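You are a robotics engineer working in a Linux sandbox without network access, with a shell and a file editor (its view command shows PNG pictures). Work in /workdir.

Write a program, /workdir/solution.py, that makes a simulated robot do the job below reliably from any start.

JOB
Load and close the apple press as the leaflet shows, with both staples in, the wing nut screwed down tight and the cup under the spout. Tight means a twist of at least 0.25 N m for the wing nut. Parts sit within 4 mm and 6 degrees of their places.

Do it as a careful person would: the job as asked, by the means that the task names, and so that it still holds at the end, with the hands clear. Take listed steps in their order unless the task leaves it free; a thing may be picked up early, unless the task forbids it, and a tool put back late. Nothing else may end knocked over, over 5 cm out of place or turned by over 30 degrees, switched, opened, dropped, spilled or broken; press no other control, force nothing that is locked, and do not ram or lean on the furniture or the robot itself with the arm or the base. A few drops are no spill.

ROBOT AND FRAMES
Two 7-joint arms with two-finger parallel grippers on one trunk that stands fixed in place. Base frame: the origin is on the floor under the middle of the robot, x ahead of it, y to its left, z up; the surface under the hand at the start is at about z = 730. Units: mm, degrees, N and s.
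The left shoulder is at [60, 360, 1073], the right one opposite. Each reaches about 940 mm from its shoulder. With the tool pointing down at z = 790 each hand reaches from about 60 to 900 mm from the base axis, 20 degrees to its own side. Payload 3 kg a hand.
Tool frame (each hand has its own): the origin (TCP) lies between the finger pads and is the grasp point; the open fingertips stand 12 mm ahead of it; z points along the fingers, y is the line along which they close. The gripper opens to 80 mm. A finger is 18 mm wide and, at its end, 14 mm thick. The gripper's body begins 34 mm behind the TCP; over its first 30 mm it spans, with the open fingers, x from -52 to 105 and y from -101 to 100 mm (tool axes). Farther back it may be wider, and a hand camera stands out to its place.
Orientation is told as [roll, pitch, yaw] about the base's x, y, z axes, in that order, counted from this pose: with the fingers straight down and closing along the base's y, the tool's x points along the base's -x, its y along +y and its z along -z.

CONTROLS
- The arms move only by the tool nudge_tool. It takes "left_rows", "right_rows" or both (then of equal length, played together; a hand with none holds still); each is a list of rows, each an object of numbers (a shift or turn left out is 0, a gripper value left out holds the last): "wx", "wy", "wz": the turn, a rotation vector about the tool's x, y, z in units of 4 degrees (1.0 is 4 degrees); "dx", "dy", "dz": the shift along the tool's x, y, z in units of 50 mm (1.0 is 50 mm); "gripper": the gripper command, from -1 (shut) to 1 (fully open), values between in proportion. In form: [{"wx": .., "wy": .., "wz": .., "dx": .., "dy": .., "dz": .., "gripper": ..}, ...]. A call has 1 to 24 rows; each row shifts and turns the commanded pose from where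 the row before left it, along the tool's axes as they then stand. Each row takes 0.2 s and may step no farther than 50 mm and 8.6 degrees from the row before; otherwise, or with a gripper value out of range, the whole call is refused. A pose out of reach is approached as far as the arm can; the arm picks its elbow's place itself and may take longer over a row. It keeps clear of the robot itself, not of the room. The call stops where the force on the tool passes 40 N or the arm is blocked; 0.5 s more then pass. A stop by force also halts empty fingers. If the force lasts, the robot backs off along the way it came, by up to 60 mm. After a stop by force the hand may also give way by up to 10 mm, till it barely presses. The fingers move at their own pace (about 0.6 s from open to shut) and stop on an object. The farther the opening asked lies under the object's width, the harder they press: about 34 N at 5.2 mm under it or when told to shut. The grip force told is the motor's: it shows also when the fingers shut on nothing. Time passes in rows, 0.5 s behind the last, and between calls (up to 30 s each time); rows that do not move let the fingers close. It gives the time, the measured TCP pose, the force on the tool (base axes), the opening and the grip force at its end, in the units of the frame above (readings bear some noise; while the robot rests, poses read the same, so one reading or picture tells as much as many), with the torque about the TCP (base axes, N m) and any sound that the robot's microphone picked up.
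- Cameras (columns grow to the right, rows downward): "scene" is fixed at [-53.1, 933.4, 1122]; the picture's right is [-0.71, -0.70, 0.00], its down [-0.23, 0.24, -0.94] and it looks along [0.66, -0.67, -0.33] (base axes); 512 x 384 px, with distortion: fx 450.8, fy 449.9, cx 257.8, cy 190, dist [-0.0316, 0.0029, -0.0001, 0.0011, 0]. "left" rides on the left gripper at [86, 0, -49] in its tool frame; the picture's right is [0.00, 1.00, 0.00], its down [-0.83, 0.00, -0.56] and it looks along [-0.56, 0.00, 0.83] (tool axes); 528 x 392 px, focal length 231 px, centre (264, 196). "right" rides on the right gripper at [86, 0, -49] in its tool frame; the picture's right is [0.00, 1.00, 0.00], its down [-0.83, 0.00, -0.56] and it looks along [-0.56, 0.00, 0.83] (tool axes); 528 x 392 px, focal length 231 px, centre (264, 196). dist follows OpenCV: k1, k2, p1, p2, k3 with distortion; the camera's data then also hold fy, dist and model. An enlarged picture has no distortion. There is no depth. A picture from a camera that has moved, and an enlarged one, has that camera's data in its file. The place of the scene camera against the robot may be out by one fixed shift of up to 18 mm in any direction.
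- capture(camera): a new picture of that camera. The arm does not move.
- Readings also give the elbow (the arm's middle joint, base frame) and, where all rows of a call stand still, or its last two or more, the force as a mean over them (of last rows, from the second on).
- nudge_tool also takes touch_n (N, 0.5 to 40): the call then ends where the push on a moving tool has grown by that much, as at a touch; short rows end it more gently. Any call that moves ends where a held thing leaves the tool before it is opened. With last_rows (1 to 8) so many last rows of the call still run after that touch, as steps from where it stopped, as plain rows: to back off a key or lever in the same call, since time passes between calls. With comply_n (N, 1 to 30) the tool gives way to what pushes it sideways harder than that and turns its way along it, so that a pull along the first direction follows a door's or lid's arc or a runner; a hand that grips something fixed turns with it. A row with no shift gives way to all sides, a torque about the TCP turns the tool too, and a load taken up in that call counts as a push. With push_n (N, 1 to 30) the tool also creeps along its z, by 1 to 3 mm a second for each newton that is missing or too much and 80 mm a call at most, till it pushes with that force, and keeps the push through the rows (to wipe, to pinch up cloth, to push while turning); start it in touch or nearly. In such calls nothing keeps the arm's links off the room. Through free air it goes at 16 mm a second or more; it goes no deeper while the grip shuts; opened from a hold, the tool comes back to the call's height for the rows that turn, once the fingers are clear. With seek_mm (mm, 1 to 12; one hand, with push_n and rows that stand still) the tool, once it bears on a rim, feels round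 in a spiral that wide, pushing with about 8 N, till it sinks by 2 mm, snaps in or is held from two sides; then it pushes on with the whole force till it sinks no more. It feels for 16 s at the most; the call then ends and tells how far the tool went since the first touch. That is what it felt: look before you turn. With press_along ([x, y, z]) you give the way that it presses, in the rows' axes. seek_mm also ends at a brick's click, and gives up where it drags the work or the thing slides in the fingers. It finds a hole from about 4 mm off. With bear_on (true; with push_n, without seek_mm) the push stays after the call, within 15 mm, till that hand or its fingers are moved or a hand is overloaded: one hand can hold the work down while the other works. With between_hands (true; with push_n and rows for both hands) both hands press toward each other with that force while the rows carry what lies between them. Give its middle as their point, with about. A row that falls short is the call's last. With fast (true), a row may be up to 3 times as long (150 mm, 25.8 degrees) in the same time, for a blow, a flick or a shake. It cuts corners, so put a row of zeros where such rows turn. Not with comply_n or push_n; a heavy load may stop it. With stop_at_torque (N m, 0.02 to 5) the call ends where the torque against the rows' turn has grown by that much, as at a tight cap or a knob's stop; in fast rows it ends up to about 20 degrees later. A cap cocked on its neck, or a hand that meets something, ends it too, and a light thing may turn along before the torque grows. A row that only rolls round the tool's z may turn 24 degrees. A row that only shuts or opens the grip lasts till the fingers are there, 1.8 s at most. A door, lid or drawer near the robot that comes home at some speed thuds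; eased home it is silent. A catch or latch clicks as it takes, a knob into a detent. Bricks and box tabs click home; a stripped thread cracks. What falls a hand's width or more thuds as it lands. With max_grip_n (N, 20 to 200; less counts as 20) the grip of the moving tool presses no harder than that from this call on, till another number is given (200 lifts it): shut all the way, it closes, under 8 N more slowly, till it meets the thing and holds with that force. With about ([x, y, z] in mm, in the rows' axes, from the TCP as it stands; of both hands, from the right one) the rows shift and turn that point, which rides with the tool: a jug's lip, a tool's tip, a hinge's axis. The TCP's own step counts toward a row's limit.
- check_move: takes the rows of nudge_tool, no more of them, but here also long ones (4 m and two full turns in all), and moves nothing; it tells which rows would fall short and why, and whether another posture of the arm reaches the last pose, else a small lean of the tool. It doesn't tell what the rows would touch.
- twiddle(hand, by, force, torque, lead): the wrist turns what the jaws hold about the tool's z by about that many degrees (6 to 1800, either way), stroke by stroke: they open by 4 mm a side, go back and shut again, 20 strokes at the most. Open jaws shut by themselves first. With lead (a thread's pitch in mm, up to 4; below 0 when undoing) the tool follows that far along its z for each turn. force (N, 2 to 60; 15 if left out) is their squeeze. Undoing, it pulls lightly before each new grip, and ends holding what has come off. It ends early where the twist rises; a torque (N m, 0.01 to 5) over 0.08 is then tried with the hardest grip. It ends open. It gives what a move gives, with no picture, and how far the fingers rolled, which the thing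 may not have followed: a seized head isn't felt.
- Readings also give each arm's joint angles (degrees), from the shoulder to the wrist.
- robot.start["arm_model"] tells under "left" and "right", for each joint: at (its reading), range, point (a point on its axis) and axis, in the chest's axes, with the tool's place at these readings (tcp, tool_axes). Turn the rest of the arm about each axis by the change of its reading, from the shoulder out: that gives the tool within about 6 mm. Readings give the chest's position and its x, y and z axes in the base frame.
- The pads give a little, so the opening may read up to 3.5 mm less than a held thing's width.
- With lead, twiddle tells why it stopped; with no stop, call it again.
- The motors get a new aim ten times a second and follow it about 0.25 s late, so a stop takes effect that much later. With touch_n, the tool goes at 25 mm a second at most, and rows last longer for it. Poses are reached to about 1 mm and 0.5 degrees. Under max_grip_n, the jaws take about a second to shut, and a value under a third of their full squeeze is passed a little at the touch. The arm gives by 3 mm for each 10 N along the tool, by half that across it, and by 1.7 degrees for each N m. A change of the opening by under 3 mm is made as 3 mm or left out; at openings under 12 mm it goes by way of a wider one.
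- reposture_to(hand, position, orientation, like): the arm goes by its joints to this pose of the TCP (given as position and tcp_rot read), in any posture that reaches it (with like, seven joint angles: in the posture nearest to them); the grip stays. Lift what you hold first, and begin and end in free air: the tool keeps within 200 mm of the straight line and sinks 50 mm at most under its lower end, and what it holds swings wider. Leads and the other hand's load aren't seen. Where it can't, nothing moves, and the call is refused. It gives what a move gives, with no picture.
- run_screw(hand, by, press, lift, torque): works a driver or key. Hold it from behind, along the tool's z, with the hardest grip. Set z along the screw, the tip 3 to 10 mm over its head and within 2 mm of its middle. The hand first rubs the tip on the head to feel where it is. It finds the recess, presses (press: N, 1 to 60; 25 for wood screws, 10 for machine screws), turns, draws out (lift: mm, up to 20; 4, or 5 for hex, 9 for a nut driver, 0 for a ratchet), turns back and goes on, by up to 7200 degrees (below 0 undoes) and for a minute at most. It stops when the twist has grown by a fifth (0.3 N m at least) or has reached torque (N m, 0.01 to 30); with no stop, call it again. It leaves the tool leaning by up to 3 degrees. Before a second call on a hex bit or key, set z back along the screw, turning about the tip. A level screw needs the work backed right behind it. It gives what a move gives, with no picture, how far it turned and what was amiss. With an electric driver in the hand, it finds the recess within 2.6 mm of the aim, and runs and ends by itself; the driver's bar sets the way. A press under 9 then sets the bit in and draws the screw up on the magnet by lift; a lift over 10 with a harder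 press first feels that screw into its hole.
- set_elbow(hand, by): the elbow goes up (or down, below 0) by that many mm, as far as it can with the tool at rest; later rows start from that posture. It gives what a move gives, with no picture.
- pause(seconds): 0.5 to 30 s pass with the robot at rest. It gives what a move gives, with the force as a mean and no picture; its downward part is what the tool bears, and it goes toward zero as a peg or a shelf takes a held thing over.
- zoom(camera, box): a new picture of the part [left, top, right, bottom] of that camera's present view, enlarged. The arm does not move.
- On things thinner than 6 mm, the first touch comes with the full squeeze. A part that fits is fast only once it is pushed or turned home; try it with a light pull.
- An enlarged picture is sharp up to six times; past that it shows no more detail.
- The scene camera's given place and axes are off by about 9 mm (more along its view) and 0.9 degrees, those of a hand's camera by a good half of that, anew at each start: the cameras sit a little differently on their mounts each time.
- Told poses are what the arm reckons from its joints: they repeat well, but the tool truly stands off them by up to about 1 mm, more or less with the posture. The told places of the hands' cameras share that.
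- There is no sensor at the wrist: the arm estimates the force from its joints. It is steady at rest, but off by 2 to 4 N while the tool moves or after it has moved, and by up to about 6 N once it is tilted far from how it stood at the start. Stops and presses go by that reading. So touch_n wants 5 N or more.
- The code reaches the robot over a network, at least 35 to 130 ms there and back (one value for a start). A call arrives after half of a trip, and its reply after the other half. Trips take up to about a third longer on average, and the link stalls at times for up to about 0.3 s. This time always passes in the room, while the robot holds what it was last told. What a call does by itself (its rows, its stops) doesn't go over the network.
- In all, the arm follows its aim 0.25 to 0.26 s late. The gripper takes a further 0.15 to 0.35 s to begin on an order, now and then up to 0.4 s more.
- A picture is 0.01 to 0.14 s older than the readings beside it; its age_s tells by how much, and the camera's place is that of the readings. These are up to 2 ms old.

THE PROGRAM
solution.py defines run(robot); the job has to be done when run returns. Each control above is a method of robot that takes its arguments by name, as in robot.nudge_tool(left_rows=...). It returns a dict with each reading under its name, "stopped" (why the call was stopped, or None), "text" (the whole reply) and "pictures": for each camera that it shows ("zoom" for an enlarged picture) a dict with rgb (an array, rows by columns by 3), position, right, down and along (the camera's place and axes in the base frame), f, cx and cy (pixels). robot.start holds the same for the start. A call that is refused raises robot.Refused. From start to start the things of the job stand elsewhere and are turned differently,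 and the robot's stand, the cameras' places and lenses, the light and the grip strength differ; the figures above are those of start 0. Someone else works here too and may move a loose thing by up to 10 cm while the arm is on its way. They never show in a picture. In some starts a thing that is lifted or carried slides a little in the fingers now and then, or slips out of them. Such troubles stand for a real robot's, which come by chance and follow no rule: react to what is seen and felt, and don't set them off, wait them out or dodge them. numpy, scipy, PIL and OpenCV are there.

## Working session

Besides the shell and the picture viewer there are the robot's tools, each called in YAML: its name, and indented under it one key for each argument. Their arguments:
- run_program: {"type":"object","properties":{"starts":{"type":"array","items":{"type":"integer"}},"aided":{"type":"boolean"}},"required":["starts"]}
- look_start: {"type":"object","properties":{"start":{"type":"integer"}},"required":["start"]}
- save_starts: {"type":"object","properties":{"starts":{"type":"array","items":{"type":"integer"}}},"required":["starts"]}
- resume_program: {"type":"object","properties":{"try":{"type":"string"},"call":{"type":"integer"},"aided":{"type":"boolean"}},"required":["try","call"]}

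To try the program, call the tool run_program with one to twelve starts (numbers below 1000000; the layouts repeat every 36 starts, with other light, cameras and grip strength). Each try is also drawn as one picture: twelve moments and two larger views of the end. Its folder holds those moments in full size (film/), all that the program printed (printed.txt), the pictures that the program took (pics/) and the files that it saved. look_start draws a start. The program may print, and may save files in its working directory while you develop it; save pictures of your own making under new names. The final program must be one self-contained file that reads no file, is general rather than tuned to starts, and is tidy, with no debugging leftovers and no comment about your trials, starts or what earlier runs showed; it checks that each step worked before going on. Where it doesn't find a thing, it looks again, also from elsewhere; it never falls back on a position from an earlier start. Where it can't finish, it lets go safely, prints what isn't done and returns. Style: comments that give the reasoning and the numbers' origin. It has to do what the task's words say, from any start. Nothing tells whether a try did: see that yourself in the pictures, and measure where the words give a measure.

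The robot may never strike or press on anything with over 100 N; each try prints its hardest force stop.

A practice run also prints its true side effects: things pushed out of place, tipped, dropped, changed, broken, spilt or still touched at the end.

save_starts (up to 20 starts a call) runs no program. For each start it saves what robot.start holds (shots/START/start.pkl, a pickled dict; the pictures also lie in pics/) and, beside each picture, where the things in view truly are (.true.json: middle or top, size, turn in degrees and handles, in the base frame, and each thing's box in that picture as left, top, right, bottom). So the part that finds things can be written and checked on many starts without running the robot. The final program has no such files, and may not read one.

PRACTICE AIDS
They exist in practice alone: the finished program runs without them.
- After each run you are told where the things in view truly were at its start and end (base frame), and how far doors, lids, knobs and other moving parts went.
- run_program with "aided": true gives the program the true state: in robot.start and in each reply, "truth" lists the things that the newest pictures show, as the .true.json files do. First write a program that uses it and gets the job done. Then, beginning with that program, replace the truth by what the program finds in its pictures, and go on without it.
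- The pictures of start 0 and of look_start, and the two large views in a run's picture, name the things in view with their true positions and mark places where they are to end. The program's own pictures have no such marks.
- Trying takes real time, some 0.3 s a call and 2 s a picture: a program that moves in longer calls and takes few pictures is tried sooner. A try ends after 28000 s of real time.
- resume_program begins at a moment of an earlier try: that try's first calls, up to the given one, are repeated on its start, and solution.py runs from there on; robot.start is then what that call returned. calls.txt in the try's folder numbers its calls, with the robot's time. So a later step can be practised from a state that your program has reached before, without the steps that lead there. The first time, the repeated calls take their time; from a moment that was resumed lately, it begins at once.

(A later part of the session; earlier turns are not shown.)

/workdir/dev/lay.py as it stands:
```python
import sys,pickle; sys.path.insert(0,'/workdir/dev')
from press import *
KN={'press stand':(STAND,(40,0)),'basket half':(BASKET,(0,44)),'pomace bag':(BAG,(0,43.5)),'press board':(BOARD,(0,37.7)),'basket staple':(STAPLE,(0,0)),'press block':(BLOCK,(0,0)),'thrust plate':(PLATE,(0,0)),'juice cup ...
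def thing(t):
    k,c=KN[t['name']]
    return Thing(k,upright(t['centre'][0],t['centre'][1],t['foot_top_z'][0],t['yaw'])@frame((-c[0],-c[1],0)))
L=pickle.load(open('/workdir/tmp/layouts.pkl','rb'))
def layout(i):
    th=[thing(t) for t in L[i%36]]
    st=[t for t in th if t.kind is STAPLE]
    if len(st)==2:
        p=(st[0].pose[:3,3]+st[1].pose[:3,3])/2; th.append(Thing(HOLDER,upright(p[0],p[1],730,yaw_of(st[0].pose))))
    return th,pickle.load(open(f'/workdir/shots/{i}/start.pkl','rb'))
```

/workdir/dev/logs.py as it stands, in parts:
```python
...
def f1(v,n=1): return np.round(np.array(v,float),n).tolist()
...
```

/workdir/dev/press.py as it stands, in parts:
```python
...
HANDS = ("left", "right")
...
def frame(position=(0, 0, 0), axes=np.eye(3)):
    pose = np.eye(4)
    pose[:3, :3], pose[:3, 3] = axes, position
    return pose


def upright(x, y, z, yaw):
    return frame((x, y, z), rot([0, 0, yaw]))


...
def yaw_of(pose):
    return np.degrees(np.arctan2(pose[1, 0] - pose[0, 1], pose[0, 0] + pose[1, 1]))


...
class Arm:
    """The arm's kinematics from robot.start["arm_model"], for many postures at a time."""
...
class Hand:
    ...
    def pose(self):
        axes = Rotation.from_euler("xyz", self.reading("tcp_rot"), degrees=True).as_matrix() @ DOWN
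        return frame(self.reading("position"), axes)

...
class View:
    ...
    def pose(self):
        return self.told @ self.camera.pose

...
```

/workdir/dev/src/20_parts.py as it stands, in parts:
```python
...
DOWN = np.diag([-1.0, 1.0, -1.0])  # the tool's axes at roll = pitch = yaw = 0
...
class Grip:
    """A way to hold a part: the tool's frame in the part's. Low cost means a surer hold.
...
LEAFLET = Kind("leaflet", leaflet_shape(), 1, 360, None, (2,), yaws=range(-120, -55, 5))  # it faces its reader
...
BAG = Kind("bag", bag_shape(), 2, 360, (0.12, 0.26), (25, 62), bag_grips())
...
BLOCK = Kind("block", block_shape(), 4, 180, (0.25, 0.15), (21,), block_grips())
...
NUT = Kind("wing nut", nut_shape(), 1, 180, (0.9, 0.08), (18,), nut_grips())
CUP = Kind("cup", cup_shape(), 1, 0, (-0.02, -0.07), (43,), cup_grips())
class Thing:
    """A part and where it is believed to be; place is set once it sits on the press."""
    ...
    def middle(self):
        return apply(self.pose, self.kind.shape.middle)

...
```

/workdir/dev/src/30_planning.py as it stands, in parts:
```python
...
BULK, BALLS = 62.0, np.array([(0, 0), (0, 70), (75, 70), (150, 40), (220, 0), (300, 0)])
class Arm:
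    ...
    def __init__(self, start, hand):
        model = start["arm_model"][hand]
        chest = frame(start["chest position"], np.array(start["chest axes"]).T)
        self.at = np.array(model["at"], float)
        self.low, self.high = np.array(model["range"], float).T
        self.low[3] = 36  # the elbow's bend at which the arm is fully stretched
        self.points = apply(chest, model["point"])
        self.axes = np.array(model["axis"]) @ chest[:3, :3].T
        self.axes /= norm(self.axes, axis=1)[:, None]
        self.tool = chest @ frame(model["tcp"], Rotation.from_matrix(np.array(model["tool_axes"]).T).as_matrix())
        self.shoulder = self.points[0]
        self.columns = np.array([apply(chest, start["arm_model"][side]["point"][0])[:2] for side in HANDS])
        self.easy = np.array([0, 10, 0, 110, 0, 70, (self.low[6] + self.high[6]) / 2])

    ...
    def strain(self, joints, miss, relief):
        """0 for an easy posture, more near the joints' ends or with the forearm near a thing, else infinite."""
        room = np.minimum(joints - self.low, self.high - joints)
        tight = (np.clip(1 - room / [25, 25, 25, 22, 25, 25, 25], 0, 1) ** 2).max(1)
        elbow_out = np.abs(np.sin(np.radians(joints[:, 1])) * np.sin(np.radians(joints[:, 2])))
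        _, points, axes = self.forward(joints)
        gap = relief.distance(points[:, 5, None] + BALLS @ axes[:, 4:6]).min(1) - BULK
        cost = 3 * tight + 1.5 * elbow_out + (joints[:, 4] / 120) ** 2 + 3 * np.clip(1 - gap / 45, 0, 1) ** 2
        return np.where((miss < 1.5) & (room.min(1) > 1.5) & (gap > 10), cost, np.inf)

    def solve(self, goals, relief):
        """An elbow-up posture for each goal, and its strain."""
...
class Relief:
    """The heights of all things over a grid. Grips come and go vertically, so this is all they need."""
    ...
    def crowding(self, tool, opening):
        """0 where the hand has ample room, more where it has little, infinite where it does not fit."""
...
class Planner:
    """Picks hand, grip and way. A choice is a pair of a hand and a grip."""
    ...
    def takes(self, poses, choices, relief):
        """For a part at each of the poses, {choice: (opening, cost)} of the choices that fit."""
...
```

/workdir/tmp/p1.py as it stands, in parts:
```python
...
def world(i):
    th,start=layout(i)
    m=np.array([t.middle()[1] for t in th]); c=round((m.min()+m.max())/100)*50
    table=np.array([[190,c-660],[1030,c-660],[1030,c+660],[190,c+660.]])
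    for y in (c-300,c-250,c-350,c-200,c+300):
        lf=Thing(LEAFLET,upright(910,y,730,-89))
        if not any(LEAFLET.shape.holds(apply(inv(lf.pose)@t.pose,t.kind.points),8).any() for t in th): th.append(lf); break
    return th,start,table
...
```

```bash
cd /workdir && export OMP_NUM_THREADS=1 OPENBLAS_NUM_THREADS=1 && python3 - <<'EOF'
import sys; sys.path.insert(0,'tmp'); sys.path.insert(0,'dev')
from p1 import *
th,start,table=world(0)
import pprint;pprint.pprint(start['arm_model']['right'],width=200)
a=Arm(start,'right'); rel=Relief(th)
nut=[t for t in th if t.kind is NUT][0]
print(a.solve([frame((573,-314,1050),DOWN),nut.pose@NUT.choices[0][1].tool],rel))
print(len(NUT.choices),[c[0] for c in NUT.choices][::10])
EOF
grep -n "choices = " dev/src/20_parts.py; git status 2>/dev/null | head -2; head -c 1500 tmp/o1.txt
```

```text
{'at': [2.7, -4.32, 2.27, 126.8, 0.17, 57.47, 4.78],
 'axis': [[0.0, 0.0, 1.0], [-0.0472, 0.9989, 0.0], [-0.0753, -0.0036, 0.9972], [-0.0866, 0.9962, -0.003], [0.8406, 0.0714, -0.537], [-0.085, 0.9964, -0.0005], [0.0009, -0.0004, -1.0]],
 'point': [[60.0, -360.0, 0.0], [60.0, -360.0, 0.0], [36.2, -361.1, 315.1], [118.2, -354.0, 321.3], [485.1, -322.5, 184.7], [485.1, -322.5, 184.7], [572.8, -315.1, 77.8]],
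 'range': [[-164.0, 164.0], [-99.0, 99.0], [-164.0, 164.0], [6.0, 174.0], [-164.0, 164.0], [-33.0, 179.0], [-209.0, 119.0]],
 'slides': [False, False, False, False, False, False, False],
 'tcp': [572.9, -315.1, -22.2],
 'tool_axes': [[-1.0, -0.0017, -0.0009], [-0.0017, 1.0, -0.0004], [0.0009, -0.0004, -1.0]]}
(array([[ 4.62503827e+00, -4.21047466e+00,  4.61928708e-01,
         1.26805011e+02,  3.97074236e-02,  5.74079234e+01,
         5.09238021e+00],
       [-1.38187739e+00,  3.82959318e+01, -1.00774378e-01,
         1.16425043e+02,  1.46814712e-01,  2.52817304e+01,
         3.14352916e+01]]), array([0.00088799,        inf]))
200 ['left', 'left', 'left', 'left', 'left', 'left', 'left', 'left', 'left', 'left', 'right', 'right', 'right', 'right', 'right', 'right', 'right', 'right', 'right', 'right']
192:        self.choices = list(itertools.product(HANDS, grips))
0 13 bag:l25/1.5 bag:l25/2.2 bask:l45/3.4 bask:l45/5.2 stap:l0/0.2 stap:l20/1.0 boar:l0/0.5 boar:r0/1.6 bloc:l35/1.9 bloc:l35/2.6 bloc:l20/1.2 bloc:r-20/1.4 thru:r0/0.4 wing:r0/0.3 cup:l-28/3.3
1 11 bag:l25/1.6 BAG[take 5.5 give 0.0] bask:l45/3.6 bask:l45/4.7 stap:l0/0.2 stap:l0/0.9 boar:l0/0.8 boar:l0/0.9 bloc:l35/1.9 bloc:l45/1.9 bloc:l-20/1.3 bloc:l20/1.7 thru:l0/0.1 WING[take 0.0 give 0.0] cup:l-28/3.4
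2 12 bag:l-15/1.2 bag:l-25/1.4 bask:l45/4.3 bask:l45/5.8 stap:l0/0.3 stap:l0/0.8 boar:l0/0.9 BOAR[take 0.0 give 0.2] bloc:l45/1.5 bloc:l35/2.1 bloc:l20/1.4 bloc:l20/1.6 thru:r-20/0.7 WING[take 0.0 give 0.0] cup:r-28/1.6
3 13 bag:l-15/1.3 BAG[take 0.3 give 0.0] bask:l45/3.4 bask:l45/4.5 stap:l0/0.4 stap:l20/1.0 boar:l0/0.8 boar:r0/1.1 bloc:l45/1.5 bloc:l35/1.7 bloc:r20/1.4 bloc:l20/1.4 thru:r0/0.4 wing:r0/0.3 CUP[take 0.0 give 0.2]
4 13 bag:l-15/1.4 bag:l15/3.2 bask:l45/3.8 bask:l45/3.8 stap:l0/0.3 stap:l0/0.5 boar:l0/0.9 boar:r0/1.0 bloc:l45/1.6 bloc:l45/1.7 bloc:l20/1.2 bloc:r20/1.4 thru:r0/0.2 wing:r0/0.3 cup:l-15/2.2
5 12 bag:l25/1.5 bag:l35/2.3 bask:l45/3.2 bask:l45/3.8 stap:l0/0.1 stap:l20/0.7 boar:l0/0.5 boar:l0/1.0 bloc:l45/1.5 bloc:l45/1.6 bloc:l20/1.1 bloc:l20/1.5 thru:l-20/0.5 WING[take 0.0 give 0.0] cup:l-28/3.9
6 13 bag:l15/1.6 bag:l15/1.9 bask:l45/3.4 bask:l45/4.3 stap:l0/0.4 stap:l20/0.8 boar:l0/0.7 boar:l20/1.1 bloc:l35/1.4 bloc:l45/1.7 bloc:l20/1.4 bloc:l-20/1.4 thru:r0/0.3 wing:r0/0.2 cup:l58/4.2
7 12 bag:l25/1.5 bag:l35/2.3 bask:l45/3.9 bask:l45/5.1 stap:l
```

```bash
cd /workdir && python3 -c "
import cv2,numpy as np,glob
fs=sorted(glob.glob('runs/018_start45/film/*.png'))
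ims=[cv2.imread(f) for f in fs[:2]]
print(ims[0].shape)
cv2.imwrite('tmp/a.png',np.hstack([cv2.resize(i[:i.shape[0]//2,i.shape[1]//3:],None,fx=1.6,fy=1.6,interpolation=cv2.INTER_CUBIC) for i in ims]))"
```

```text
(400, 640, 3)
```

View /workdir/tmp/a.png

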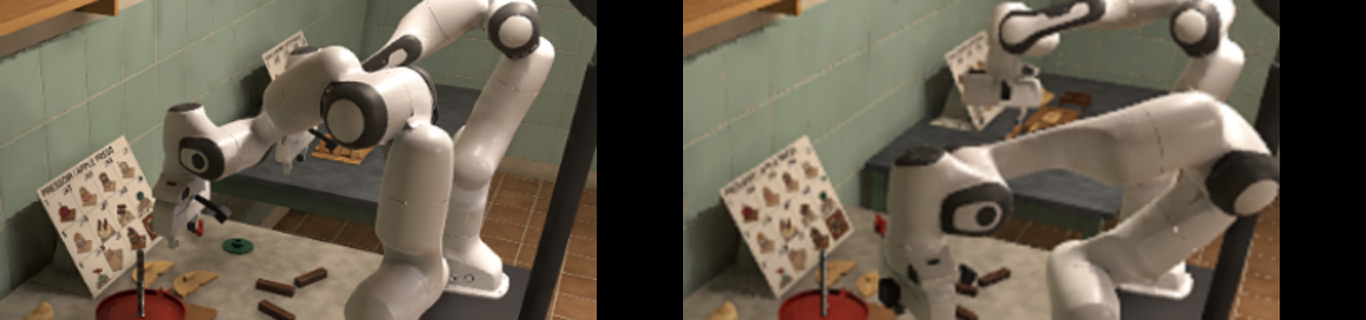

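```bash
cd /workdir && export OMP_NUM_THREADS=1 OPENBLAS_NUM_THREADS=1 && python3 - <<'EOF'
p='dev/src/30_planning.py'; s=open(p).read()
s=s.replace("points[:, 5, None] + BALLS @ axes[:, 4:6]","points[:, 5, None] + self.balls @ axes[:, 4:6]")
s=s.replace("        self.shoulder = self.points[0]\n","        self.shoulder = self.points[0]\n        self.balls = BALLS * [-1, 1] * np.sign(self.axes[4] @ (self.points[5] - self.points[3]))  # the arms are mirrored\n")
open(p,'w').write(s)
EOF
cat dev/src/*.py > dev/press.py; (timeout 570 python3 tmp/p1.py $(seq 0 17) > tmp/pa.txt 2>&1 &  timeout 570 python3 tmp/p1.py $(seq 18 35) > tmp/pb.txt 2>&1; wait); cat tmp/pa.txt tmp/pb.txt
```

```text
0 18 20 bag:l25/1 bag:l25/2 bas:l45/3 bas>T:l-25/6 bas:l45/5 sta:l0/0 sta:l20/1 boa:l0/1 boa:r0/2 blo:l20/2 blo:l20/2 blo:l20/1 blo:r-20/1 thr:r0/0 win:r0/0 cup:l-28/3
1 18 23 bag:l15/2 BAG[take 99.0 give 0.0] bas:l52/4 bas:l45/5 sta:l0/0 sta:l0/1 boa:l0/1 boa:l0/1 blo:l-20/3 blo:l20/3 blo:l20/1 blo:l20/2 thr:l0/0 win>T:r0/4 win:l0/0 cup:l-15/3
2 18 27 bag:l-15/1 bag:l-25/1 bas:l45/4 bas:l45/6 sta:l0/0 sta:l0/1 boa:l0/1 boa>T:r0/4 boa:l0/1 blo:l45/1 blo:l35/2 blo:l20/1 blo:l20/2 thr:r-20/1 win>T:r0/4 win:l0/0 cup:r-28/1
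3 18 24 bag:l25/2 bag:l25/2 bas:l45/3 bas:l45/5 sta:l0/0 sta:l20/1 boa:l0/1 boa:r0/1 blo:l45/1 blo:l20/2 blo:r20/1 blo:l20/1 thr:r0/0 win:r0/1 cup>T:l0/5 cup:r-10/3
4 18 18 bag:l-15/1 bag:l-15/3 bas:l45/4 bas:l45/6 sta:l0/0 sta:l0/1 boa:l0/1 boa:r0/1 blo:l45/2 blo:r-20/3 blo:r20/1 blo:r20/2 thr:r0/0 win:r0/0 CUP[take 0.3 give 99.0]
5 18 31 bag:l15/2 bag:l35/3 bas:l45/4 bas:l45/4 sta:l0/0 sta:l20/1 boa:l0/1 boa:l0/1 blo:l45/1 blo:l45/2 blo:l20/1 blo:l20/1 thr:l-20/0 win>T:r0/3 win:l0/0 cup:l-28/3
6 18 30 bag:l15/2 bag:l25/2 bas:l45/3 bas:l45/4 sta:l0/0 sta:l20/1 boa:l0/1 boa:l20/1 blo:l45/2 blo:l35/2 blo:r20/1 blo:l20/2 thr:r0/0 win:r0/1 cup:l58/4
7 18 30 bag:l-15/2 bag:l35/2 bas:l45/4 bas:l45/5 sta:l0/0 sta:l20/1 boa:l0/1 boa:r0/2 blo:l20/2 blo:l20/2 blo:l20/1 blo:l20/1 thr:r0/0 win:r0/1 cup:l-28/3
8 18 22 bag:l-25/2 bag:l-15/2 bas:l45/3 bas:l45/4 sta:l0/0 sta:l40/2 boa:l0/1 boa:r0/2 blo:l20/2 blo:l20/2 blo:l-20/1 blo:l35/4 thr:r0/0 win:r0/0 cup:l-28/2
9 18 33 bag:l25/2 bag:l15/2 bas:l45/4 bas:l45/5 sta:l0/0 sta:l20/1 boa:l0/1 boa>T:l-20/4 boa:l0/1 blo:l20/2 blo:l20/2 blo:l20/1 blo:l-20/2 thr:l-20/1 win>T:r0/4 win:l0/0 cup:l58/4
10 17 22 bag:l-15/2 BAG[take 99.0 give 0.0] bas:l45/4 bas:l45/4 sta:l0/1 sta:l20/1 boa:l0/1 boa>T:r20/4 boa:l0/1 blo:l45/2 blo:l20/3 blo:l20/2 blo:l20/1 thr:r-20/1 win:r0/1 cup:l-28/1
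11 18 21 bag:l25/1 bag:l15/7 bas:l45/4 bas:l45/4 sta:l0/0 sta:l40/1 boa:r0/1 boa:r0/1 blo:l20/2 blo:l20/2 blo:l20/1 blo:l-20/2 thr:r0/0 win:r0/0 cup:l-28/3
12 18 27 bag:l15/2 bag:l15/2 bas:l45/4 bas:l45/5 sta:l0/0 sta:l20/1 boa:l0/0 boa:l0/1 blo:l20/2 blo:l-20/2 blo:l20/2 blo:l35/2 thr:r0/0 win>T:r25~/5 win:l0/0 cup:l-28/2
13 17 39 bag:l15/3 bag>T:l0~/7 bag:l25/2 bas:l45/4 bas:l45/4 sta:l0/1 sta:l20/1 boa:l0/1 boa>T:r20/4 boa:l20/2 blo:l45/2 blo:l20/2 blo:l-20/2 blo>T:l20/5 blo:l-20/1 thr:r-20/0 win>T:r0/3 win:l0/0 cup>T:l0/5 cup:r-28/2
14 18 22 bag:l-15/2 bag:l-15/6 bas:l45/3 bas:l45/4 sta:l0/0 sta:l20/1 boa:l0/1 boa:l0/2 blo:l20/2 blo:l20/2 blo:l20/1 blo:r-20/3 thr:l-20/1 win>T:r0/4 win:l0/0 cup:l58/4
15 17 22 bag:l15/1 bag>T:l0~/7 bag:r25/2 bas:l45/4 bas:l45/5 sta:l0/0 sta:l0/1 boa:r20/1 boa:r35/3 blo:l-20/3 blo:l20/3 blo:l20/1 blo:r20/2 thr:r0/0 win:r0/0 cup:r-28/1
16 17 23 bag:l25/2 bag:l-15/2 bas:l45/3 bas:l45/4 sta:l0/0 sta:l20/1 boa:l0/1 boa>T:l20/4 boa:r0/1 blo:l20/2 blo:l20/2 blo:l20/1 blo:l20/2 thr:r0/0 win:r0/0 cup:l-28/1
17 18 18 bag:l25/2 bag:l35/7 bas:l45/3 bas:l45/4 sta:l0/0 sta:l0/1 boa:l0/1 boa:r0/1 blo:l45/2 blo:l45/2 blo:r20/1 blo:r20/1 thr:l-20/0 win:r0/0 cup:l58/4
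18 18 21 bag:l15/2 bag>T:l0/4 bag:r-25/2 bas:l45/4 bas:l45/4 sta:l0/0 sta:l20/1 boa:l0/0 boa:l0/1 blo:l20/2 blo:l20/2 blo:l20/1 blo:l45/3 thr:l0/0 win>T:r0/4 win:l0/0 cup:l58/2
19 18 34 bag:l-15/1 bag:l35/2 bas:l52/4 bas>T:l-25/7 bas:l45/5 sta:l0/0 sta:l0/1 boa:l0/1 boa>T:r0/3 boa:l20/1 blo:l45/2 blo:l20/2 blo:l-20/2 blo:l-20/2 thr:r-20/1 win>T:r0/5 win:l0/0 cup:l-10/3
20 16 21 bag:l25/2 bag:l15/2 bas:l45/4 bas:l45/5 sta:l0/0 boa:l0/1 boa:r0/1 blo:r-20/2 blo:r-20/3 blo:r20/1 blo:r20/2 thr:r0/0 win:r0/1 cup:l-28/1
21 18 25 bag:l15/2 bag:l15/2 bas:l45/4 bas:l45/4 sta:l0/1 sta:l20/1 boa:l0/1 boa>T:l-20/4 boa:l0/1 blo:l45/3 blo:l20/3 blo:r20/1 blo:l45/2 thr:r0/0 win:l0/0 cup>T:l-15/6 cup:r-15/2
22 18 21 bag:l25/2 bag>T:l25~/15 bag:l25/2 bas:l45/3 bas:l45/5 sta:l0/0 sta:l20/2 boa:r0/1 boa:r0/2 blo:l45/1 blo:l45/2 blo:r20/1 blo:r35/2 thr:r0/1 win:r0/1 cup:l-28/2
23 18 26 bag:l25/2 bag:l15/4 bas:l45/4 bas:l45/5 sta:l0/0 sta:l0/1 boa:l0/1 boa>T:r0/3 boa:l20/1 blo:l45/2 blo:l45/2 blo:l20/1 blo:l-20/2 thr:r-20/1 win>T:r0/5 win:l0/0 cup:l-10/3
24 17 32 bag:l-15/1 bag>T:l45~/13 bag:l25/2 bas:l45/4 bas:l45/5 sta:l0/0 sta:l20/1 boa:l0/1 boa>T:r-20/4 boa:l35/1 blo:l20/2 blo:l20/2 blo:l20/1 blo:l20/1 thr:l0/0 win>T:r0/4 win:l0/0 CUP[take 0.0 give 99.0]
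25 18 25 bag:l25/2 bag>T:l0/6 bag:l25/2 bas:l45/4 bas:l45/5 sta:l0/0 sta:l20/1 boa:l0/1 boa:r0/2 blo:l45/2 blo:l45/2 blo:l20/1 BLOC[take 99.0 give 0.0] thr:r-20/1 win>T:r0/3 win:l0/0 cup:l58/3
26 18 26 bag:l-15/2 bag:l-15/4 bas:l45/3 bas:l45/4 sta:l0/0 sta:l20/1 boa:l0/1 boa:l0/2 blo:l20/2 blo:l20/2 blo:l-20/1 blo:r-20/2 thr:l0/0 win>T:r0/3 win:l0/0 cup:l58/4
27 18 22 bag:l25/1 bag:l25/2 bas:l45/4 bas:l45/5 sta:l0/0 sta:l20/1 boa:l20/1 boa:r0/2 blo:l20/2 blo:l-20/3 blo:r-20/1 blo:l20/2 thr:r0/0 win:l0/0 cup:l-28/1
28 17 20 bag:l15/2 bag:l25/2 bas:l45/3 bas:l45/5 sta:l0/0 sta:l0/4 boa:l0/0 boa:l35/5 blo:l20/2 blo:l20/2 blo:r-20/1 blo:l20/2 thr:r-20/1 win>T:r0/3 win:l0/0 cup:l58/3
29 17 17 bag:l15/3 BAG[take 99.0 give 0.1] bas:l45/4 bas:l45/5 sta:l0/0 sta:l20/2 boa:r0/2 boa:r45/2 blo:l20/2 blo:l20/2 blo:r-20/2 blo:l20/2 thr:r0/0 win:r0/0 cup:r-28/1
30 18 17 bag:l-25/2 bag:l25/2 bas:l45/3 bas:l45/5 sta:l0/0 sta:l20/1 boa:r0/1 boa:l20/2 blo:r45/2 blo:r20/2 blo:l20/1 BLOC[take 99.0 give 0.0] thr:r0/0 win:r0/0 cup:l-28/1
31 18 29 bag:l15/2 bag:l15/2 bas:l45/4 bas:l45/4 sta:l0/0 sta:l20/5 boa:l0/1 boa>T:r0/4 boa:l35/1 blo:l20/2 blo:l20/2 blo:l-20/1 blo:r20/1 thr:l0/0 win:r0/0 cup:l-28/4
32 17 20 bag:l25/1 bag:l15/2 bas:l45/4 bas:l45/5 sta:l0/0 sta:l0/1 boa:l0/1 boa:r0/1 blo:l35/2 blo:r35/2 blo:l20/2 blo:l45/3 thr:r0/0 win:r0/1
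33 17 35 BAG[take 99.0 give 0.1] BAG[take 99.0 give 0.1] bas:l45/4 bas:l45/5 sta:l0/0 sta:l20/1 boa:l0/0 boa>T:r20/4 boa:l0/1 blo:l35/2 blo:r35/2 blo:l20/2 blo:l20/3 thr:r-20/1 win>T:r0/3 win:l0/0 cup:l58/4
34 18 22 bag:l25/2 BAG[take 99.0 give 0.1] bas:l45/4 bas:l45/4 sta:l0/0 sta:l20/1 boa:l0/1 boa:l35/4 blo:l20/2 blo:l20/2 blo:l20/1 blo:l-20/2 thr:r-20/1 win>T:r0/4 win:l0/0 cup:l58/4
35 18 18 bag:l15/3 bag>T:l25~/12 bag:l25/2 bas:l45/4 bas:l45/5 sta:l0/0 sta:l20/1 boa:l0/1 boa:r0/2 blo:l35/2 blo:l45/2 blo:r-20/2 blo:r35/3 thr:r-20/1 win:r0/3 cup:r-28/1
```

```bash
cd /workdir && export OMP_NUM_THREADS=1 OPENBLAS_NUM_THREADS=1 && cat > tmp/p2.py <<'EOF'
import sys; sys.path.insert(0,'tmp'); sys.path.insert(0,'dev')
from p1 import *
from logs import f1
def top(th,i):
    r=Relief(th); h=r.heights[150:640,280:1060]-730
    im=cv2.applyColorMap(np.uint8(np.clip(h*1.5+30*(h>0),0,255)),cv2.COLORMAP_TURBO)[::-1,::-1]
    im=cv2.resize(im,None,fx=.6,fy=.6); cv2.putText(im,str(i),(3,14),0,0.5,(255,255,255),1); return im
ims=[]
for i,kind in ((1,BAG),(10,BAG),(29,BAG),(33,BAG),(34,BAG),(25,BLOCK),(30,BLOCK),(4,CUP),(24,CUP)):
    th,start,table=world(i); pl=Planner({h:Arm(start,h) for h in HANDS}); ims.append(top(th,i))
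    for t in th:
        if t.kind is kind and kind is not CUP:
            n=[]
            for rel in (Relief(th),Relief([x for x in th if x.kind is not LEAFLET]),Relief([t])):
                tk=pl.takes([t.pose],kind.choices,rel)[0]; n.append((len(tk),round(min([c for o,c in tk.values()],default=99),1)))
            print(i,kind.name,f1(t.middle()[:2],0),round(yaw_of(t.pose)),n)
cv2.imwrite('tmp/a.png',np.vstack([np.hstack(ims[k:k+3]) for k in (0,3,6)]))
EOF
python3 tmp/p2.py; python3 -c "
import cv2,numpy as np,glob
ims=[cv2.imread(glob.glob(f'shots/{i}/pics/*scene.png')[0]) for i in (1,10,29,33,34,25)]
cv2.imwrite('tmp/b.png',np.vstack([np.hstack(ims[:3]),np.hstack(ims[3:])]))"
```

```text
1 bag [738.0, 524.0] -86 [(44, np.float64(0.0)), (44, np.float64(0.0)), (52, np.float64(0.0))]
1 bag [848.0, 700.0] -62 [(0, 99), (0, 99), (0, 99)]
10 bag [866.0, 421.0] 8 [(19, np.float64(0.3)), (19, np.float64(0.3)), (20, np.float64(0.3))]
10 bag [855.0, 655.0] -47 [(0, 99), (0, 99), (0, 99)]
29 bag [869.0, 120.0] 97 [(0, 99), (0, 99), (5, np.float64(3.8))]
29 bag [855.0, 513.0] 178 [(21, np.float64(0.3)), (21, np.float64(0.3)), (24, np.float64(0.3))]
33 bag [914.0, 257.0] 33 [(0, 99), (0, 99), (11, np.float64(1.5))]
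33 bag [882.0, 682.0] 167 [(0, 99), (0, 99), (3, np.float64(6.0))]
34 bag [879.0, 312.0] -79 [(0, 99), (0, 99), (2, np.float64(2.5))]
34 bag [877.0, 545.0] -121 [(9, np.float64(1.0)), (9, np.float64(1.0)), (9, np.float64(1.0))]
25 block [752.0, 70.0] 7 [(0, 99), (22, np.float64(0.7)), (41, np.float64(0.0))]
25 block [538.0, -31.0] -157 [(60, np.float64(0.0)), (60, np.float64(0.0)), (80, np.float64(0.0))]
25 block [357.0, -107.0] -149 [(74, np.float64(0.1)), (74, np.float64(0.1)), (74, np.float64(0.1))]
25 block [359.0, 39.0] 26 [(72, np.float64(0.0)), (72, np.float64(0.0)), (78, np.float64(0.0))]
30 block [414.0, -5.0] -91 [(0, 99), (0, 99), (88, np.float64(0.0))]
30 block [513.0, -33.0] 153 [(64, np.float64(0.0)), (64, np.float64(0.0)), (80, np.float64(0.0))]
30 block [314.0, -54.0] 163 [(67, np.float64(0.0)), (67, np.float64(0.0)), (75, np.float64(0.0))]
30 block [556.0, -146.0] -92 [(74, np.float64(0.0)), (74, np.float64(0.0)), (80, np.float64(0.0))]
```

View /workdir/tmp/a.png

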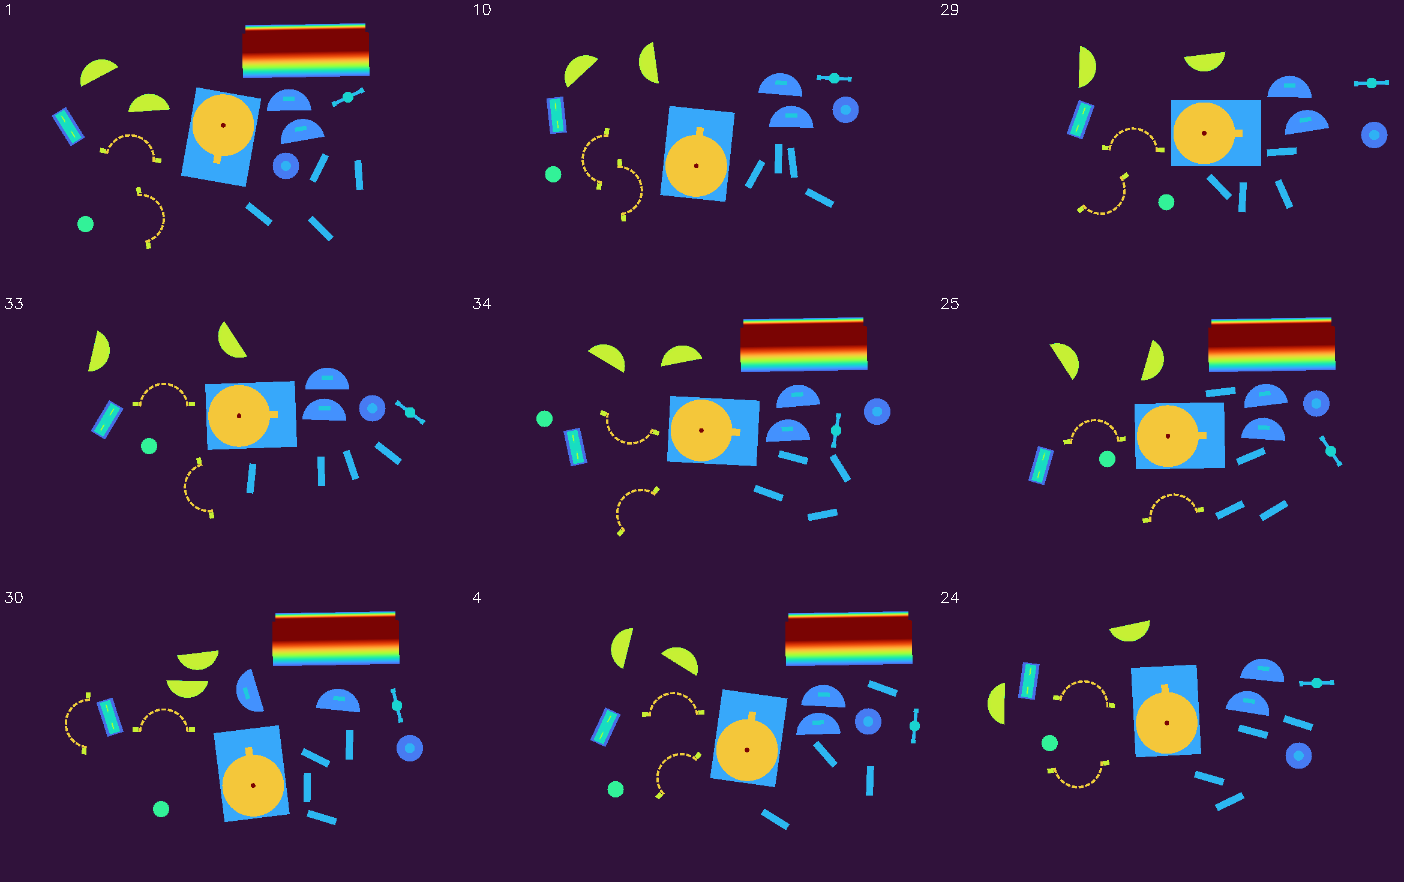

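View /workdir/tmp/b.png

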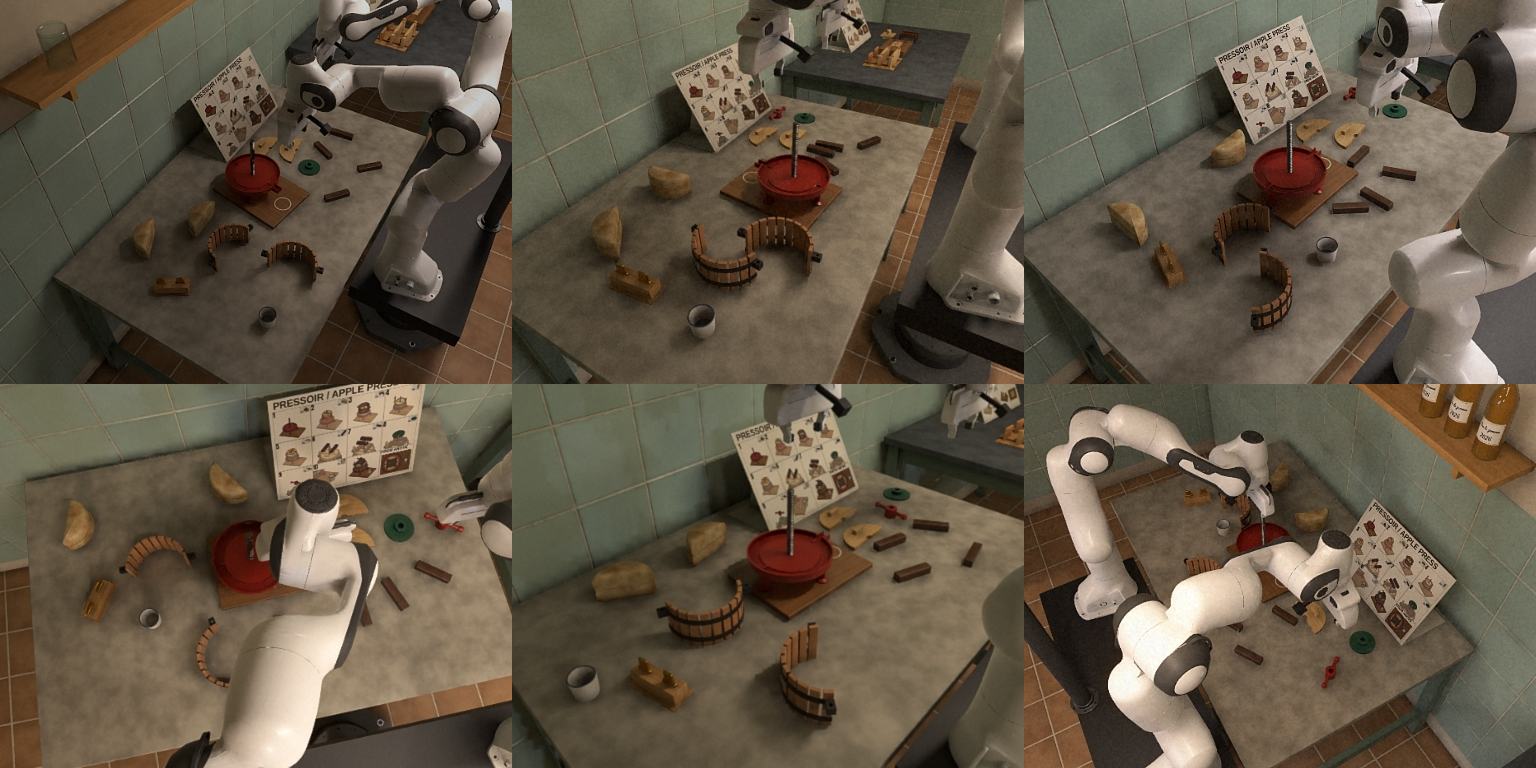

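```bash
cd /workdir && export OMP_NUM_THREADS=1 OPENBLAS_NUM_THREADS=1 && cat > tmp/p3.py <<'EOF'
import sys; sys.path.insert(0,'tmp'); sys.path.insert(0,'dev')
from p1 import *
from logs import f1
G=[]
for x in (0,26,-26,40,-40,50,-50):
    a=np.degrees(np.arcsin(x/72))/2   # bisector
    back=np.sqrt(72**2-x*x)
    for flip,lean,roll,skew,tip in itertools.product((0,180),(0,15,-15,30,-30,45,58),(0,12,-12,22,-22,32,-32),(0,15,-15,30,-30,45,-45),(50,58)):
        g=Grip(x,(15+back)/2,tip,flip-a,lean,back-15,0,roll,skew); g.key=(x,flip,lean,roll,skew,tip); G.append(g)
print(len(G))
# which fit the bag at all
b=Thing(BAG,upright(500,0,730,0)); rel=Relief([b])
G=[g for g in G if np.isfinite(rel.crowding(b.pose@g.tool,80))]; print(len(G))
for i,pos in ((1,(848,700)),(10,(855,655)),(29,(869,120)),(33,(914,257)),(33,(882,682)),(34,(879,312)),(22,None),(24,None),(35,None)):
    th,start,table=world(i); pl=Planner({h:Arm(start,h) for h in HANDS}); rel=Relief(th)
    t=min([t for t in th if t.kind is BAG],key=lambda t:norm(t.middle()[:2]-pos) if pos else -t.middle()[0])
    out=[]
    for h in HANDS:
        tools=np.array([t.pose@g.tool for g in G]); arm=pl.arms[h]
        ok=norm(tools[:,:3,3]-207*tools[:,:3,2]-arm.shoulder,axis=1)<810
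        if not ok.any(): continue
        s=np.full(len(G),np.inf); s[ok]=arm.solve(tools[ok],rel)[1]
        out+=[(round(s[k]+abs(G[k].key[3])/10+abs(G[k].key[4])/20+abs(G[k].key[0])/40,1),round(s[k],1),h[0],G[k].key) for k in np.flatnonzero(np.isfinite(s))]
    out.sort(); print(i,f1(t.middle()[:2]),len(out)); 
    for o in out[:6]: print('    ',float(o[0]),float(o[1]),*o[2:])
EOF
time python3 tmp/p3.py
```

```text
9604
4059
1 [847.7, 699.9] 631
     2.5 0.5 l (-50, 180, 45, 0, 15, 58)
     2.6 0.6 l (-50, 180, 45, 0, 15, 50)
     2.6 0.6 l (-50, 180, 58, 0, 15, 58)
     2.7 0.7 l (-50, 180, 58, 0, 15, 50)
     2.9 0.5 l (-50, 0, -30, 12, 0, 58)
     2.9 0.5 l (-50, 180, 30, -12, 0, 58)
10 [854.8, 654.8] 864
     1.2 0.2 l (-40, 0, -30, 0, 0, 50)
     1.2 0.2 l (-40, 0, -30, 0, 0, 58)
     1.2 0.6 l (-26, 180, 45, 0, 0, 58)
     1.3 0.3 l (-40, 180, 30, 0, 0, 50)
     1.3 0.3 l (-40, 180, 45, 0, 0, 50)
     1.3 0.3 l (-40, 180, 45, 0, 0, 58)
29 [869.3, 120.0] 279
     1.2 0.5 l (0, 0, 45, 0, 15, 58)
     2.5 0.4 l (26, 0, 45, 0, 30, 50)
     2.5 0.4 l (26, 0, 45, 0, 30, 58)
     2.6 0.7 l (0, 0, 45, -12, 15, 58)
     2.7 0.6 l (26, 0, 58, 0, 30, 50)
     2.7 0.6 l (26, 0, 58, 0, 30, 58)
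33 [914.2, 256.7] 89
     3.6 2.4 l (-50, 180, 45, 0, 0, 58)
     3.8 2.6 l (-50, 180, 45, 0, 0, 50)
     4.5 3.3 l (-50, 0, -30, 0, 0, 58)
     4.6 3.3 l (-50, 180, 30, 0, 0, 58)
     4.8 3.5 l (-50, 0, -30, 0, 0, 50)
     4.8 3.6 l (-50, 180, 30, 0, 0, 50)
33 [882.1, 682.3] 546
     1.8 1.1 l (26, 0, 45, 0, 0, 58)
     2.0 1.4 l (26, 0, 45, 0, 0, 50)
     2.1 0.4 l (40, 0, 45, 0, 15, 50)
     2.1 0.4 l (40, 0, 45, 0, 15, 58)
     2.2 0.4 l (26, 180, -30, 12, 0, 58)
     2.2 1.2 l (40, 0, 58, 0, 0, 58)
34 [878.7, 311.9] 680
     0.9 0.3 l (-26, 0, -30, 0, 0, 58)
     0.9 0.3 l (-26, 180, 30, 0, 0, 58)
     1.0 0.3 l (-26, 0, -30, 0, 0, 50)
     1.0 0.3 l (-26, 180, 30, 0, 0, 50)
     1.0 0.3 l (-26, 180, 45, 0, 0, 58)
     1.0 0.3 l (0, 0, -30, 0, 15, 58)
22 [930.2, 490.2] 423
     3.2 1.0 l (0, 0, 30, -22, 0, 58)
     3.2 1.0 l (0, 180, -30, 22, 0, 58)
     3.3 0.4 l (0, 180, -30, 22, 15, 58)
     3.3 0.8 l (40, 0, 45, 0, 30, 58)
     3.3 0.8 l (40, 0, 58, 0, 30, 58)
     3.4 0.8 l (26, 0, 45, -12, 15, 58)
24 [929.3, 368.1] 202
     3.4 0.7 l (0, 0, 45, -12, 30, 58)
     3.6 0.7 l (0, 0, 30, -22, 15, 58)
     3.6 0.7 l (0, 180, -30, 22, 15, 58)
     3.6 0.9 l (0, 0, 45, -12, 30, 50)
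     3.6 2.1 l (0, 0, 58, 0, 30, 58)
     3.7 1.0 l (0, 0, 30, -12, 30, 58)
35 [885.3, 624.0] 483
     2.7 1.2 l (0, 180, 45, 0, -30, 58)
     3.1 0.4 l (0, 0, -30, -12, -30, 58)
     3.1 0.4 l (0, 180, 30, 12, -30, 58)
     3.2 1.7 l (0, 180, 45, 0, -30, 50)
     3.3 0.3 l (0, 0, -30, -22, -15, 58)
     3.3 0.3 l (0, 180, 30, 22, -15, 58)
real	0m6.997s
user	0m6.202s
sys	0m0.119s
```

```bash
cd /workdir && export OMP_NUM_THREADS=1 OPENBLAS_NUM_THREADS=1 && cat runs/018_start4[0-8]/printed.txt | grep -A8 -E "== (bag)" | grep -E "==|around|lifted|outside|width" | cut -c1-170 | head -70
```

```text
35 == bag left lean -15 cost 1.4 place [538.4, 88.6, 810.0] grip [-26.0, 42.5, 59.9]
    47 around dev [0.0, 0.0, 0.0] yaw -0.0 tilt 0 z [730.0, 804.0] F [-1.7, 0.3, 1.0] w 80.0 t 100.4
    width 55.7 expected 54.96427659884722 force 42.7
33 == bag left lean 25 cost 1.5 place [551.9, 321.9, 810.0] grip [-26.0, 42.5, 60.7]
    44 around dev [0.0, -0.0, 0.0] yaw -0.0 tilt 0 z [730.0, 804.0] F [1.9, -0.4, -0.6] w 79.9 t 92.7
    width 55.8 expected 54.96427659884722 force 32.1
    47 lifted dev [0.5, -1.3, -0.1] yaw -0.0 tilt 0 z [769.0, 843.0] F [0.0, 2.4, -5.0] w 55.8 t 95.8
    50 outside dev [-1.8, -1.3, -4.4] yaw -0.7 tilt 2 z [830.0, 910.0] F [-2.4, 0.2, -3.5] w 55.4 t 104.7
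    SLID? outside
62 == bag left lean 35 cost 2.3 place [551.9, 321.9, 810.0] grip [26.0, 42.5, 62.2]
    73 around dev [0.0, 0.0, 0.0] yaw -0.0 tilt 0 z [730.0, 804.0] F [-4.4, 1.8, -1.1] w 79.9 t 129.4
    width 55.8 expected 54.96427659884722 force 32.0
    76 lifted dev [-0.1, 0.4, -0.5] yaw 1.0 tilt 0 z [770.0, 844.0] F [-0.1, -0.1, -6.0] w 55.8 t 132.5
    79 outside dev [0.8, 0.4, -1.0] yaw 1.1 tilt 0 z [834.0, 909.0] F [0.9, 0.3, -3.6] w 55.8 t 140.1
33 == bag left lean 15 cost 1.6 place [471.8, 161.5, 810.0] grip [26.0, 42.5, 59.9]
    45 around dev [-0.0, 0.0, 0.0] yaw 0.0 tilt 0 z [730.0, 804.0] F [-0.9, -1.4, 1.3] w 79.9 t 96.8
    width 55.7 expected 54.96427659884722 force 24.3
    48 lifted dev [-0.5, -0.1, -0.5] yaw 0.0 tilt 0 z [769.0, 844.0] F [0.6, -1.1, -3.4] w 55.4 t 100.1
    51 outside dev [0.3, 0.2, 0.0] yaw 0.4 tilt 0 z [833.0, 907.0] F [-1.1, -1.0, -1.6] w 55.4 t 109.0
63 == bag left lean 15 cost 1.9 place [471.8, 161.5, 810.0] grip [26.0, 42.5, 59.9]
    73 around dev [0.0, 0.0, 0.0] yaw 0.0 tilt 0 z [730.0, 804.0] F [-0.4, -0.3, 0.2] w 79.4 t 134.8
    width 55.7 expected 54.96427659884722 force 24.5
    76 lifted dev [0.1, -0.1, 0.1] yaw -0.0 tilt 0 z [769.0, 843.0] F [-0.6, -1.0, -3.3] w 55.7 t 138.8
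    79 outside dev [-0.3, -0.8, -0.3] yaw -0.7 tilt 1 z [832.0, 907.0] F [-1.1, -0.4, -2.4] w 55.7 t 146.5
35 == bag left lean 25 cost 1.5 place [585.0, 175.0, 810.0] grip [-26.0, 42.5, 60.7]
    45 around dev [0.0, 0.0, 0.0] yaw 0.0 tilt 0 z [730.0, 804.0] F [1.7, 0.1, -1.1] w 79.9 t 98.9
    width 55.9 expected 54.96427659884722 force 43.7
    48 lifted dev [0.4, -0.9, 0.3] yaw 0.0 tilt 0 z [769.0, 843.0] F [2.5, -0.5, -6.5] w 55.9 t 102.0
    51 outside dev [0.2, -0.2, 0.0] yaw 0.2 tilt 0 z [835.0, 909.0] F [3.2, 0.1, -4.4] w 55.9 t 108.5
63 == bag left lean 35 cost 2.3 place [585.0, 175.0, 810.0] grip [-26.0, 42.5, 62.2]
    74 around dev [0.0, 0.0, 0.0] yaw -0.0 tilt 0 z [730.0, 804.0] F [0.7, 1.1, -2.3] w 79.5 t 137.6
    width 55.9 expected 54.96427659884722 force 44.1
    77 lifted dev [0.0, -0.2, -0.0] yaw 0.1 tilt 0 z [770.0, 844.0] F [1.5, 1.1, -3.8] w 55.9 t 141.1
    80 outside dev [0.3, -0.3, -0.5] yaw -0.1 tilt 0 z [833.0, 908.0] F [1.5, -0.6, -5.8] w 55.9 t 148.0
34 == bag left lean -25 cost 1.7 place [595.8, 153.1, 810.0] grip [26.0, 42.5, 60.7]
39 == bag left lean -15 cost 1.9 place [595.8, 153.1, 810.0] grip [-26.0, 42.5, 59.9]
    49 around dev [0.0, 0.0, 0.0] yaw -0.0 tilt 0 z [730.0, 804.0] F [0.2, -0.1, 0.2] w 80.0 t 99.6
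    width 56.0 expected 54.96427659884722 force 22.7
    52 lifted dev [-0.3, 0.2, 0.3] yaw 0.0 tilt 0 z [770.0, 844.0] F [-1.0, -0.4, -4.6] w 56.0 t 102.8
    55 outside dev [-0.7, 0.4, 0.5] yaw -0.3 tilt 1 z [836.0, 910.0] F [-0.4, -1.1, -3.6] w 56.0 t 110.6
67 == bag left lean -25 cost 2.1 place [595.8, 153.1, 810.0] grip [26.0, 42.5, 60.7]
    77 around dev [0.0, -0.0, 0.0] yaw -0.0 tilt 0 z [730.0, 804.0] F [-1.1, -2.0, 0.3] w 80.0 t 133.2
    width 56.0 expected 54.96427659884722 force 23.3
    80 lifted dev [-0.1, 0.2, -0.7] yaw 1.0 tilt 0 z [769.0, 844.0] F [-0.4, -2.2, -3.5] w 56.0 t 136.5
    83 outside dev [0.1, 0.4, -1.6] yaw 1.0 tilt 0 z [832.0, 907.0] F [-0.2, -1.4, -3.1] w 56.0 t 145.5
34 == bag left lean 25 cost 1.5 place [622.6, 279.0, 810.0] grip [-26.0, 42.5, 60.7]
    45 around dev [0.0, -0.0, 0.0] yaw 0.0 tilt 0 z [730.0, 804.0] F [1.0, 0.0, -0.6] w 80.0 t 92.8
    width 55.8 expected 54.96427659884722 force 31.3
    48 lifted dev [-1.2, -0.2, -0.8] yaw 0.0 tilt 0 z [769.0, 844.0] F [0.9, 0.1, -3.4] w 55.8 t 96.1
    51 outside dev [-0.2, -0.1, -0.9] yaw 0.2 tilt 0 z [834.0, 909.0] F [1.7, -0.6, -2.2] w 56.0 t 104.9
61 == bag left lean 15 cost 2.4 place [622.6, 279.0, 810.0] grip [26.0, 42.5, 59.9]
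    72 around dev [0.0, 0.0, 0.0] yaw 0.0 tilt 0 z [730.0, 804.0] F [-0.5, -0.7, -0.2] w 80.0 t 128.5
    width 55.6 expected 54.96427659884722 force 31.3
    75 lifted dev [-0.7, -0.1, -0.1] yaw 0.0 tilt 0 z [769.0, 844.0] F [0.0, 0.7, -5.0] w 55.6 t 131.6
    78 outside dev [-1.0, 0.1, 0.0] yaw -0.2 tilt 0 z [837.0, 912.0] F [0.8, -0.1, -2.6] w 55.6 t 141.6
35 == bag left lean 25 cost 1.5 place [585.0, 117.0, 810.0] grip [-26.0, 42.5, 60.7]
    47 around dev [0.0, -0.0, 0.0] yaw 0.0 tilt 0 z [730.0, 804.0] F [-1.5, -0.4, -0.2] w 79.9 t 103.7
    width 55.9 expected 54.96427659884722 force 34.2
    50 lifted dev [0.3, -0.3, -0.0] yaw -0.0 tilt 0 z [769.0, 844.0] F [-1.6, 0.2, -4.6] w 55.9 t 107.2
    53 outside dev [0.8, -0.1, 0.2] yaw 0.1 tilt 0 z [835.0, 909.0] F [-1.5, -1.4, -3.9] w 55.9 t 116.3
65 == bag left lean 0 cost 5.2 table [823.5, 468.0, 730.0] grip [0.0, 43.5, 58.0]
    72 around dev [0.0, 0.0, 0.0] yaw 0.0 tilt 0 z [730.0, 804.0] F [-0.4, -0.4, 1.2] w 79.9 t 138.3
    width 57.2 expected 57.0 force 34.0
    75 lifted dev [-0.5, 0.2, -0.3] yaw -0.0 tilt 0 z [770.0, 844.0] F [0.6, -0.9, -5.6] w 57.2 t 141.8
    77 outside dev [-0.1, 0.2, -1.1] yaw 0.0 tilt 0 z [749.0, 824.0] F [0.7, -0.3, -2.9] w 57.2 t 145.6
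87 == bag left lean 25 cost 2.1 place [585.0, 117.0, 810.0] grip [-26.0, 42.5, 60.7]
    97 around dev [0.0, 0.0, 0.0] yaw 0.0 tilt 0 z [730.0, 804.0] F [-1.5, -0.4, -0.3] w 79.9 t 166.1
    width 55.9 expected 54.96427659884722 force 33.8
    100 lifted dev [0.3, -1.3, 0.1] yaw -0.0 tilt 0 z [770.0, 844.0] F [-1.5, -0.4, -4.6] w 55.9 t 169.4
    103 outside dev [0.4, -0.2, 0.2] yaw 0.2 tilt 0 z [835.0, 909.0] F [2.0, 0.9, -2.8] w 55.9 t 178.9
```

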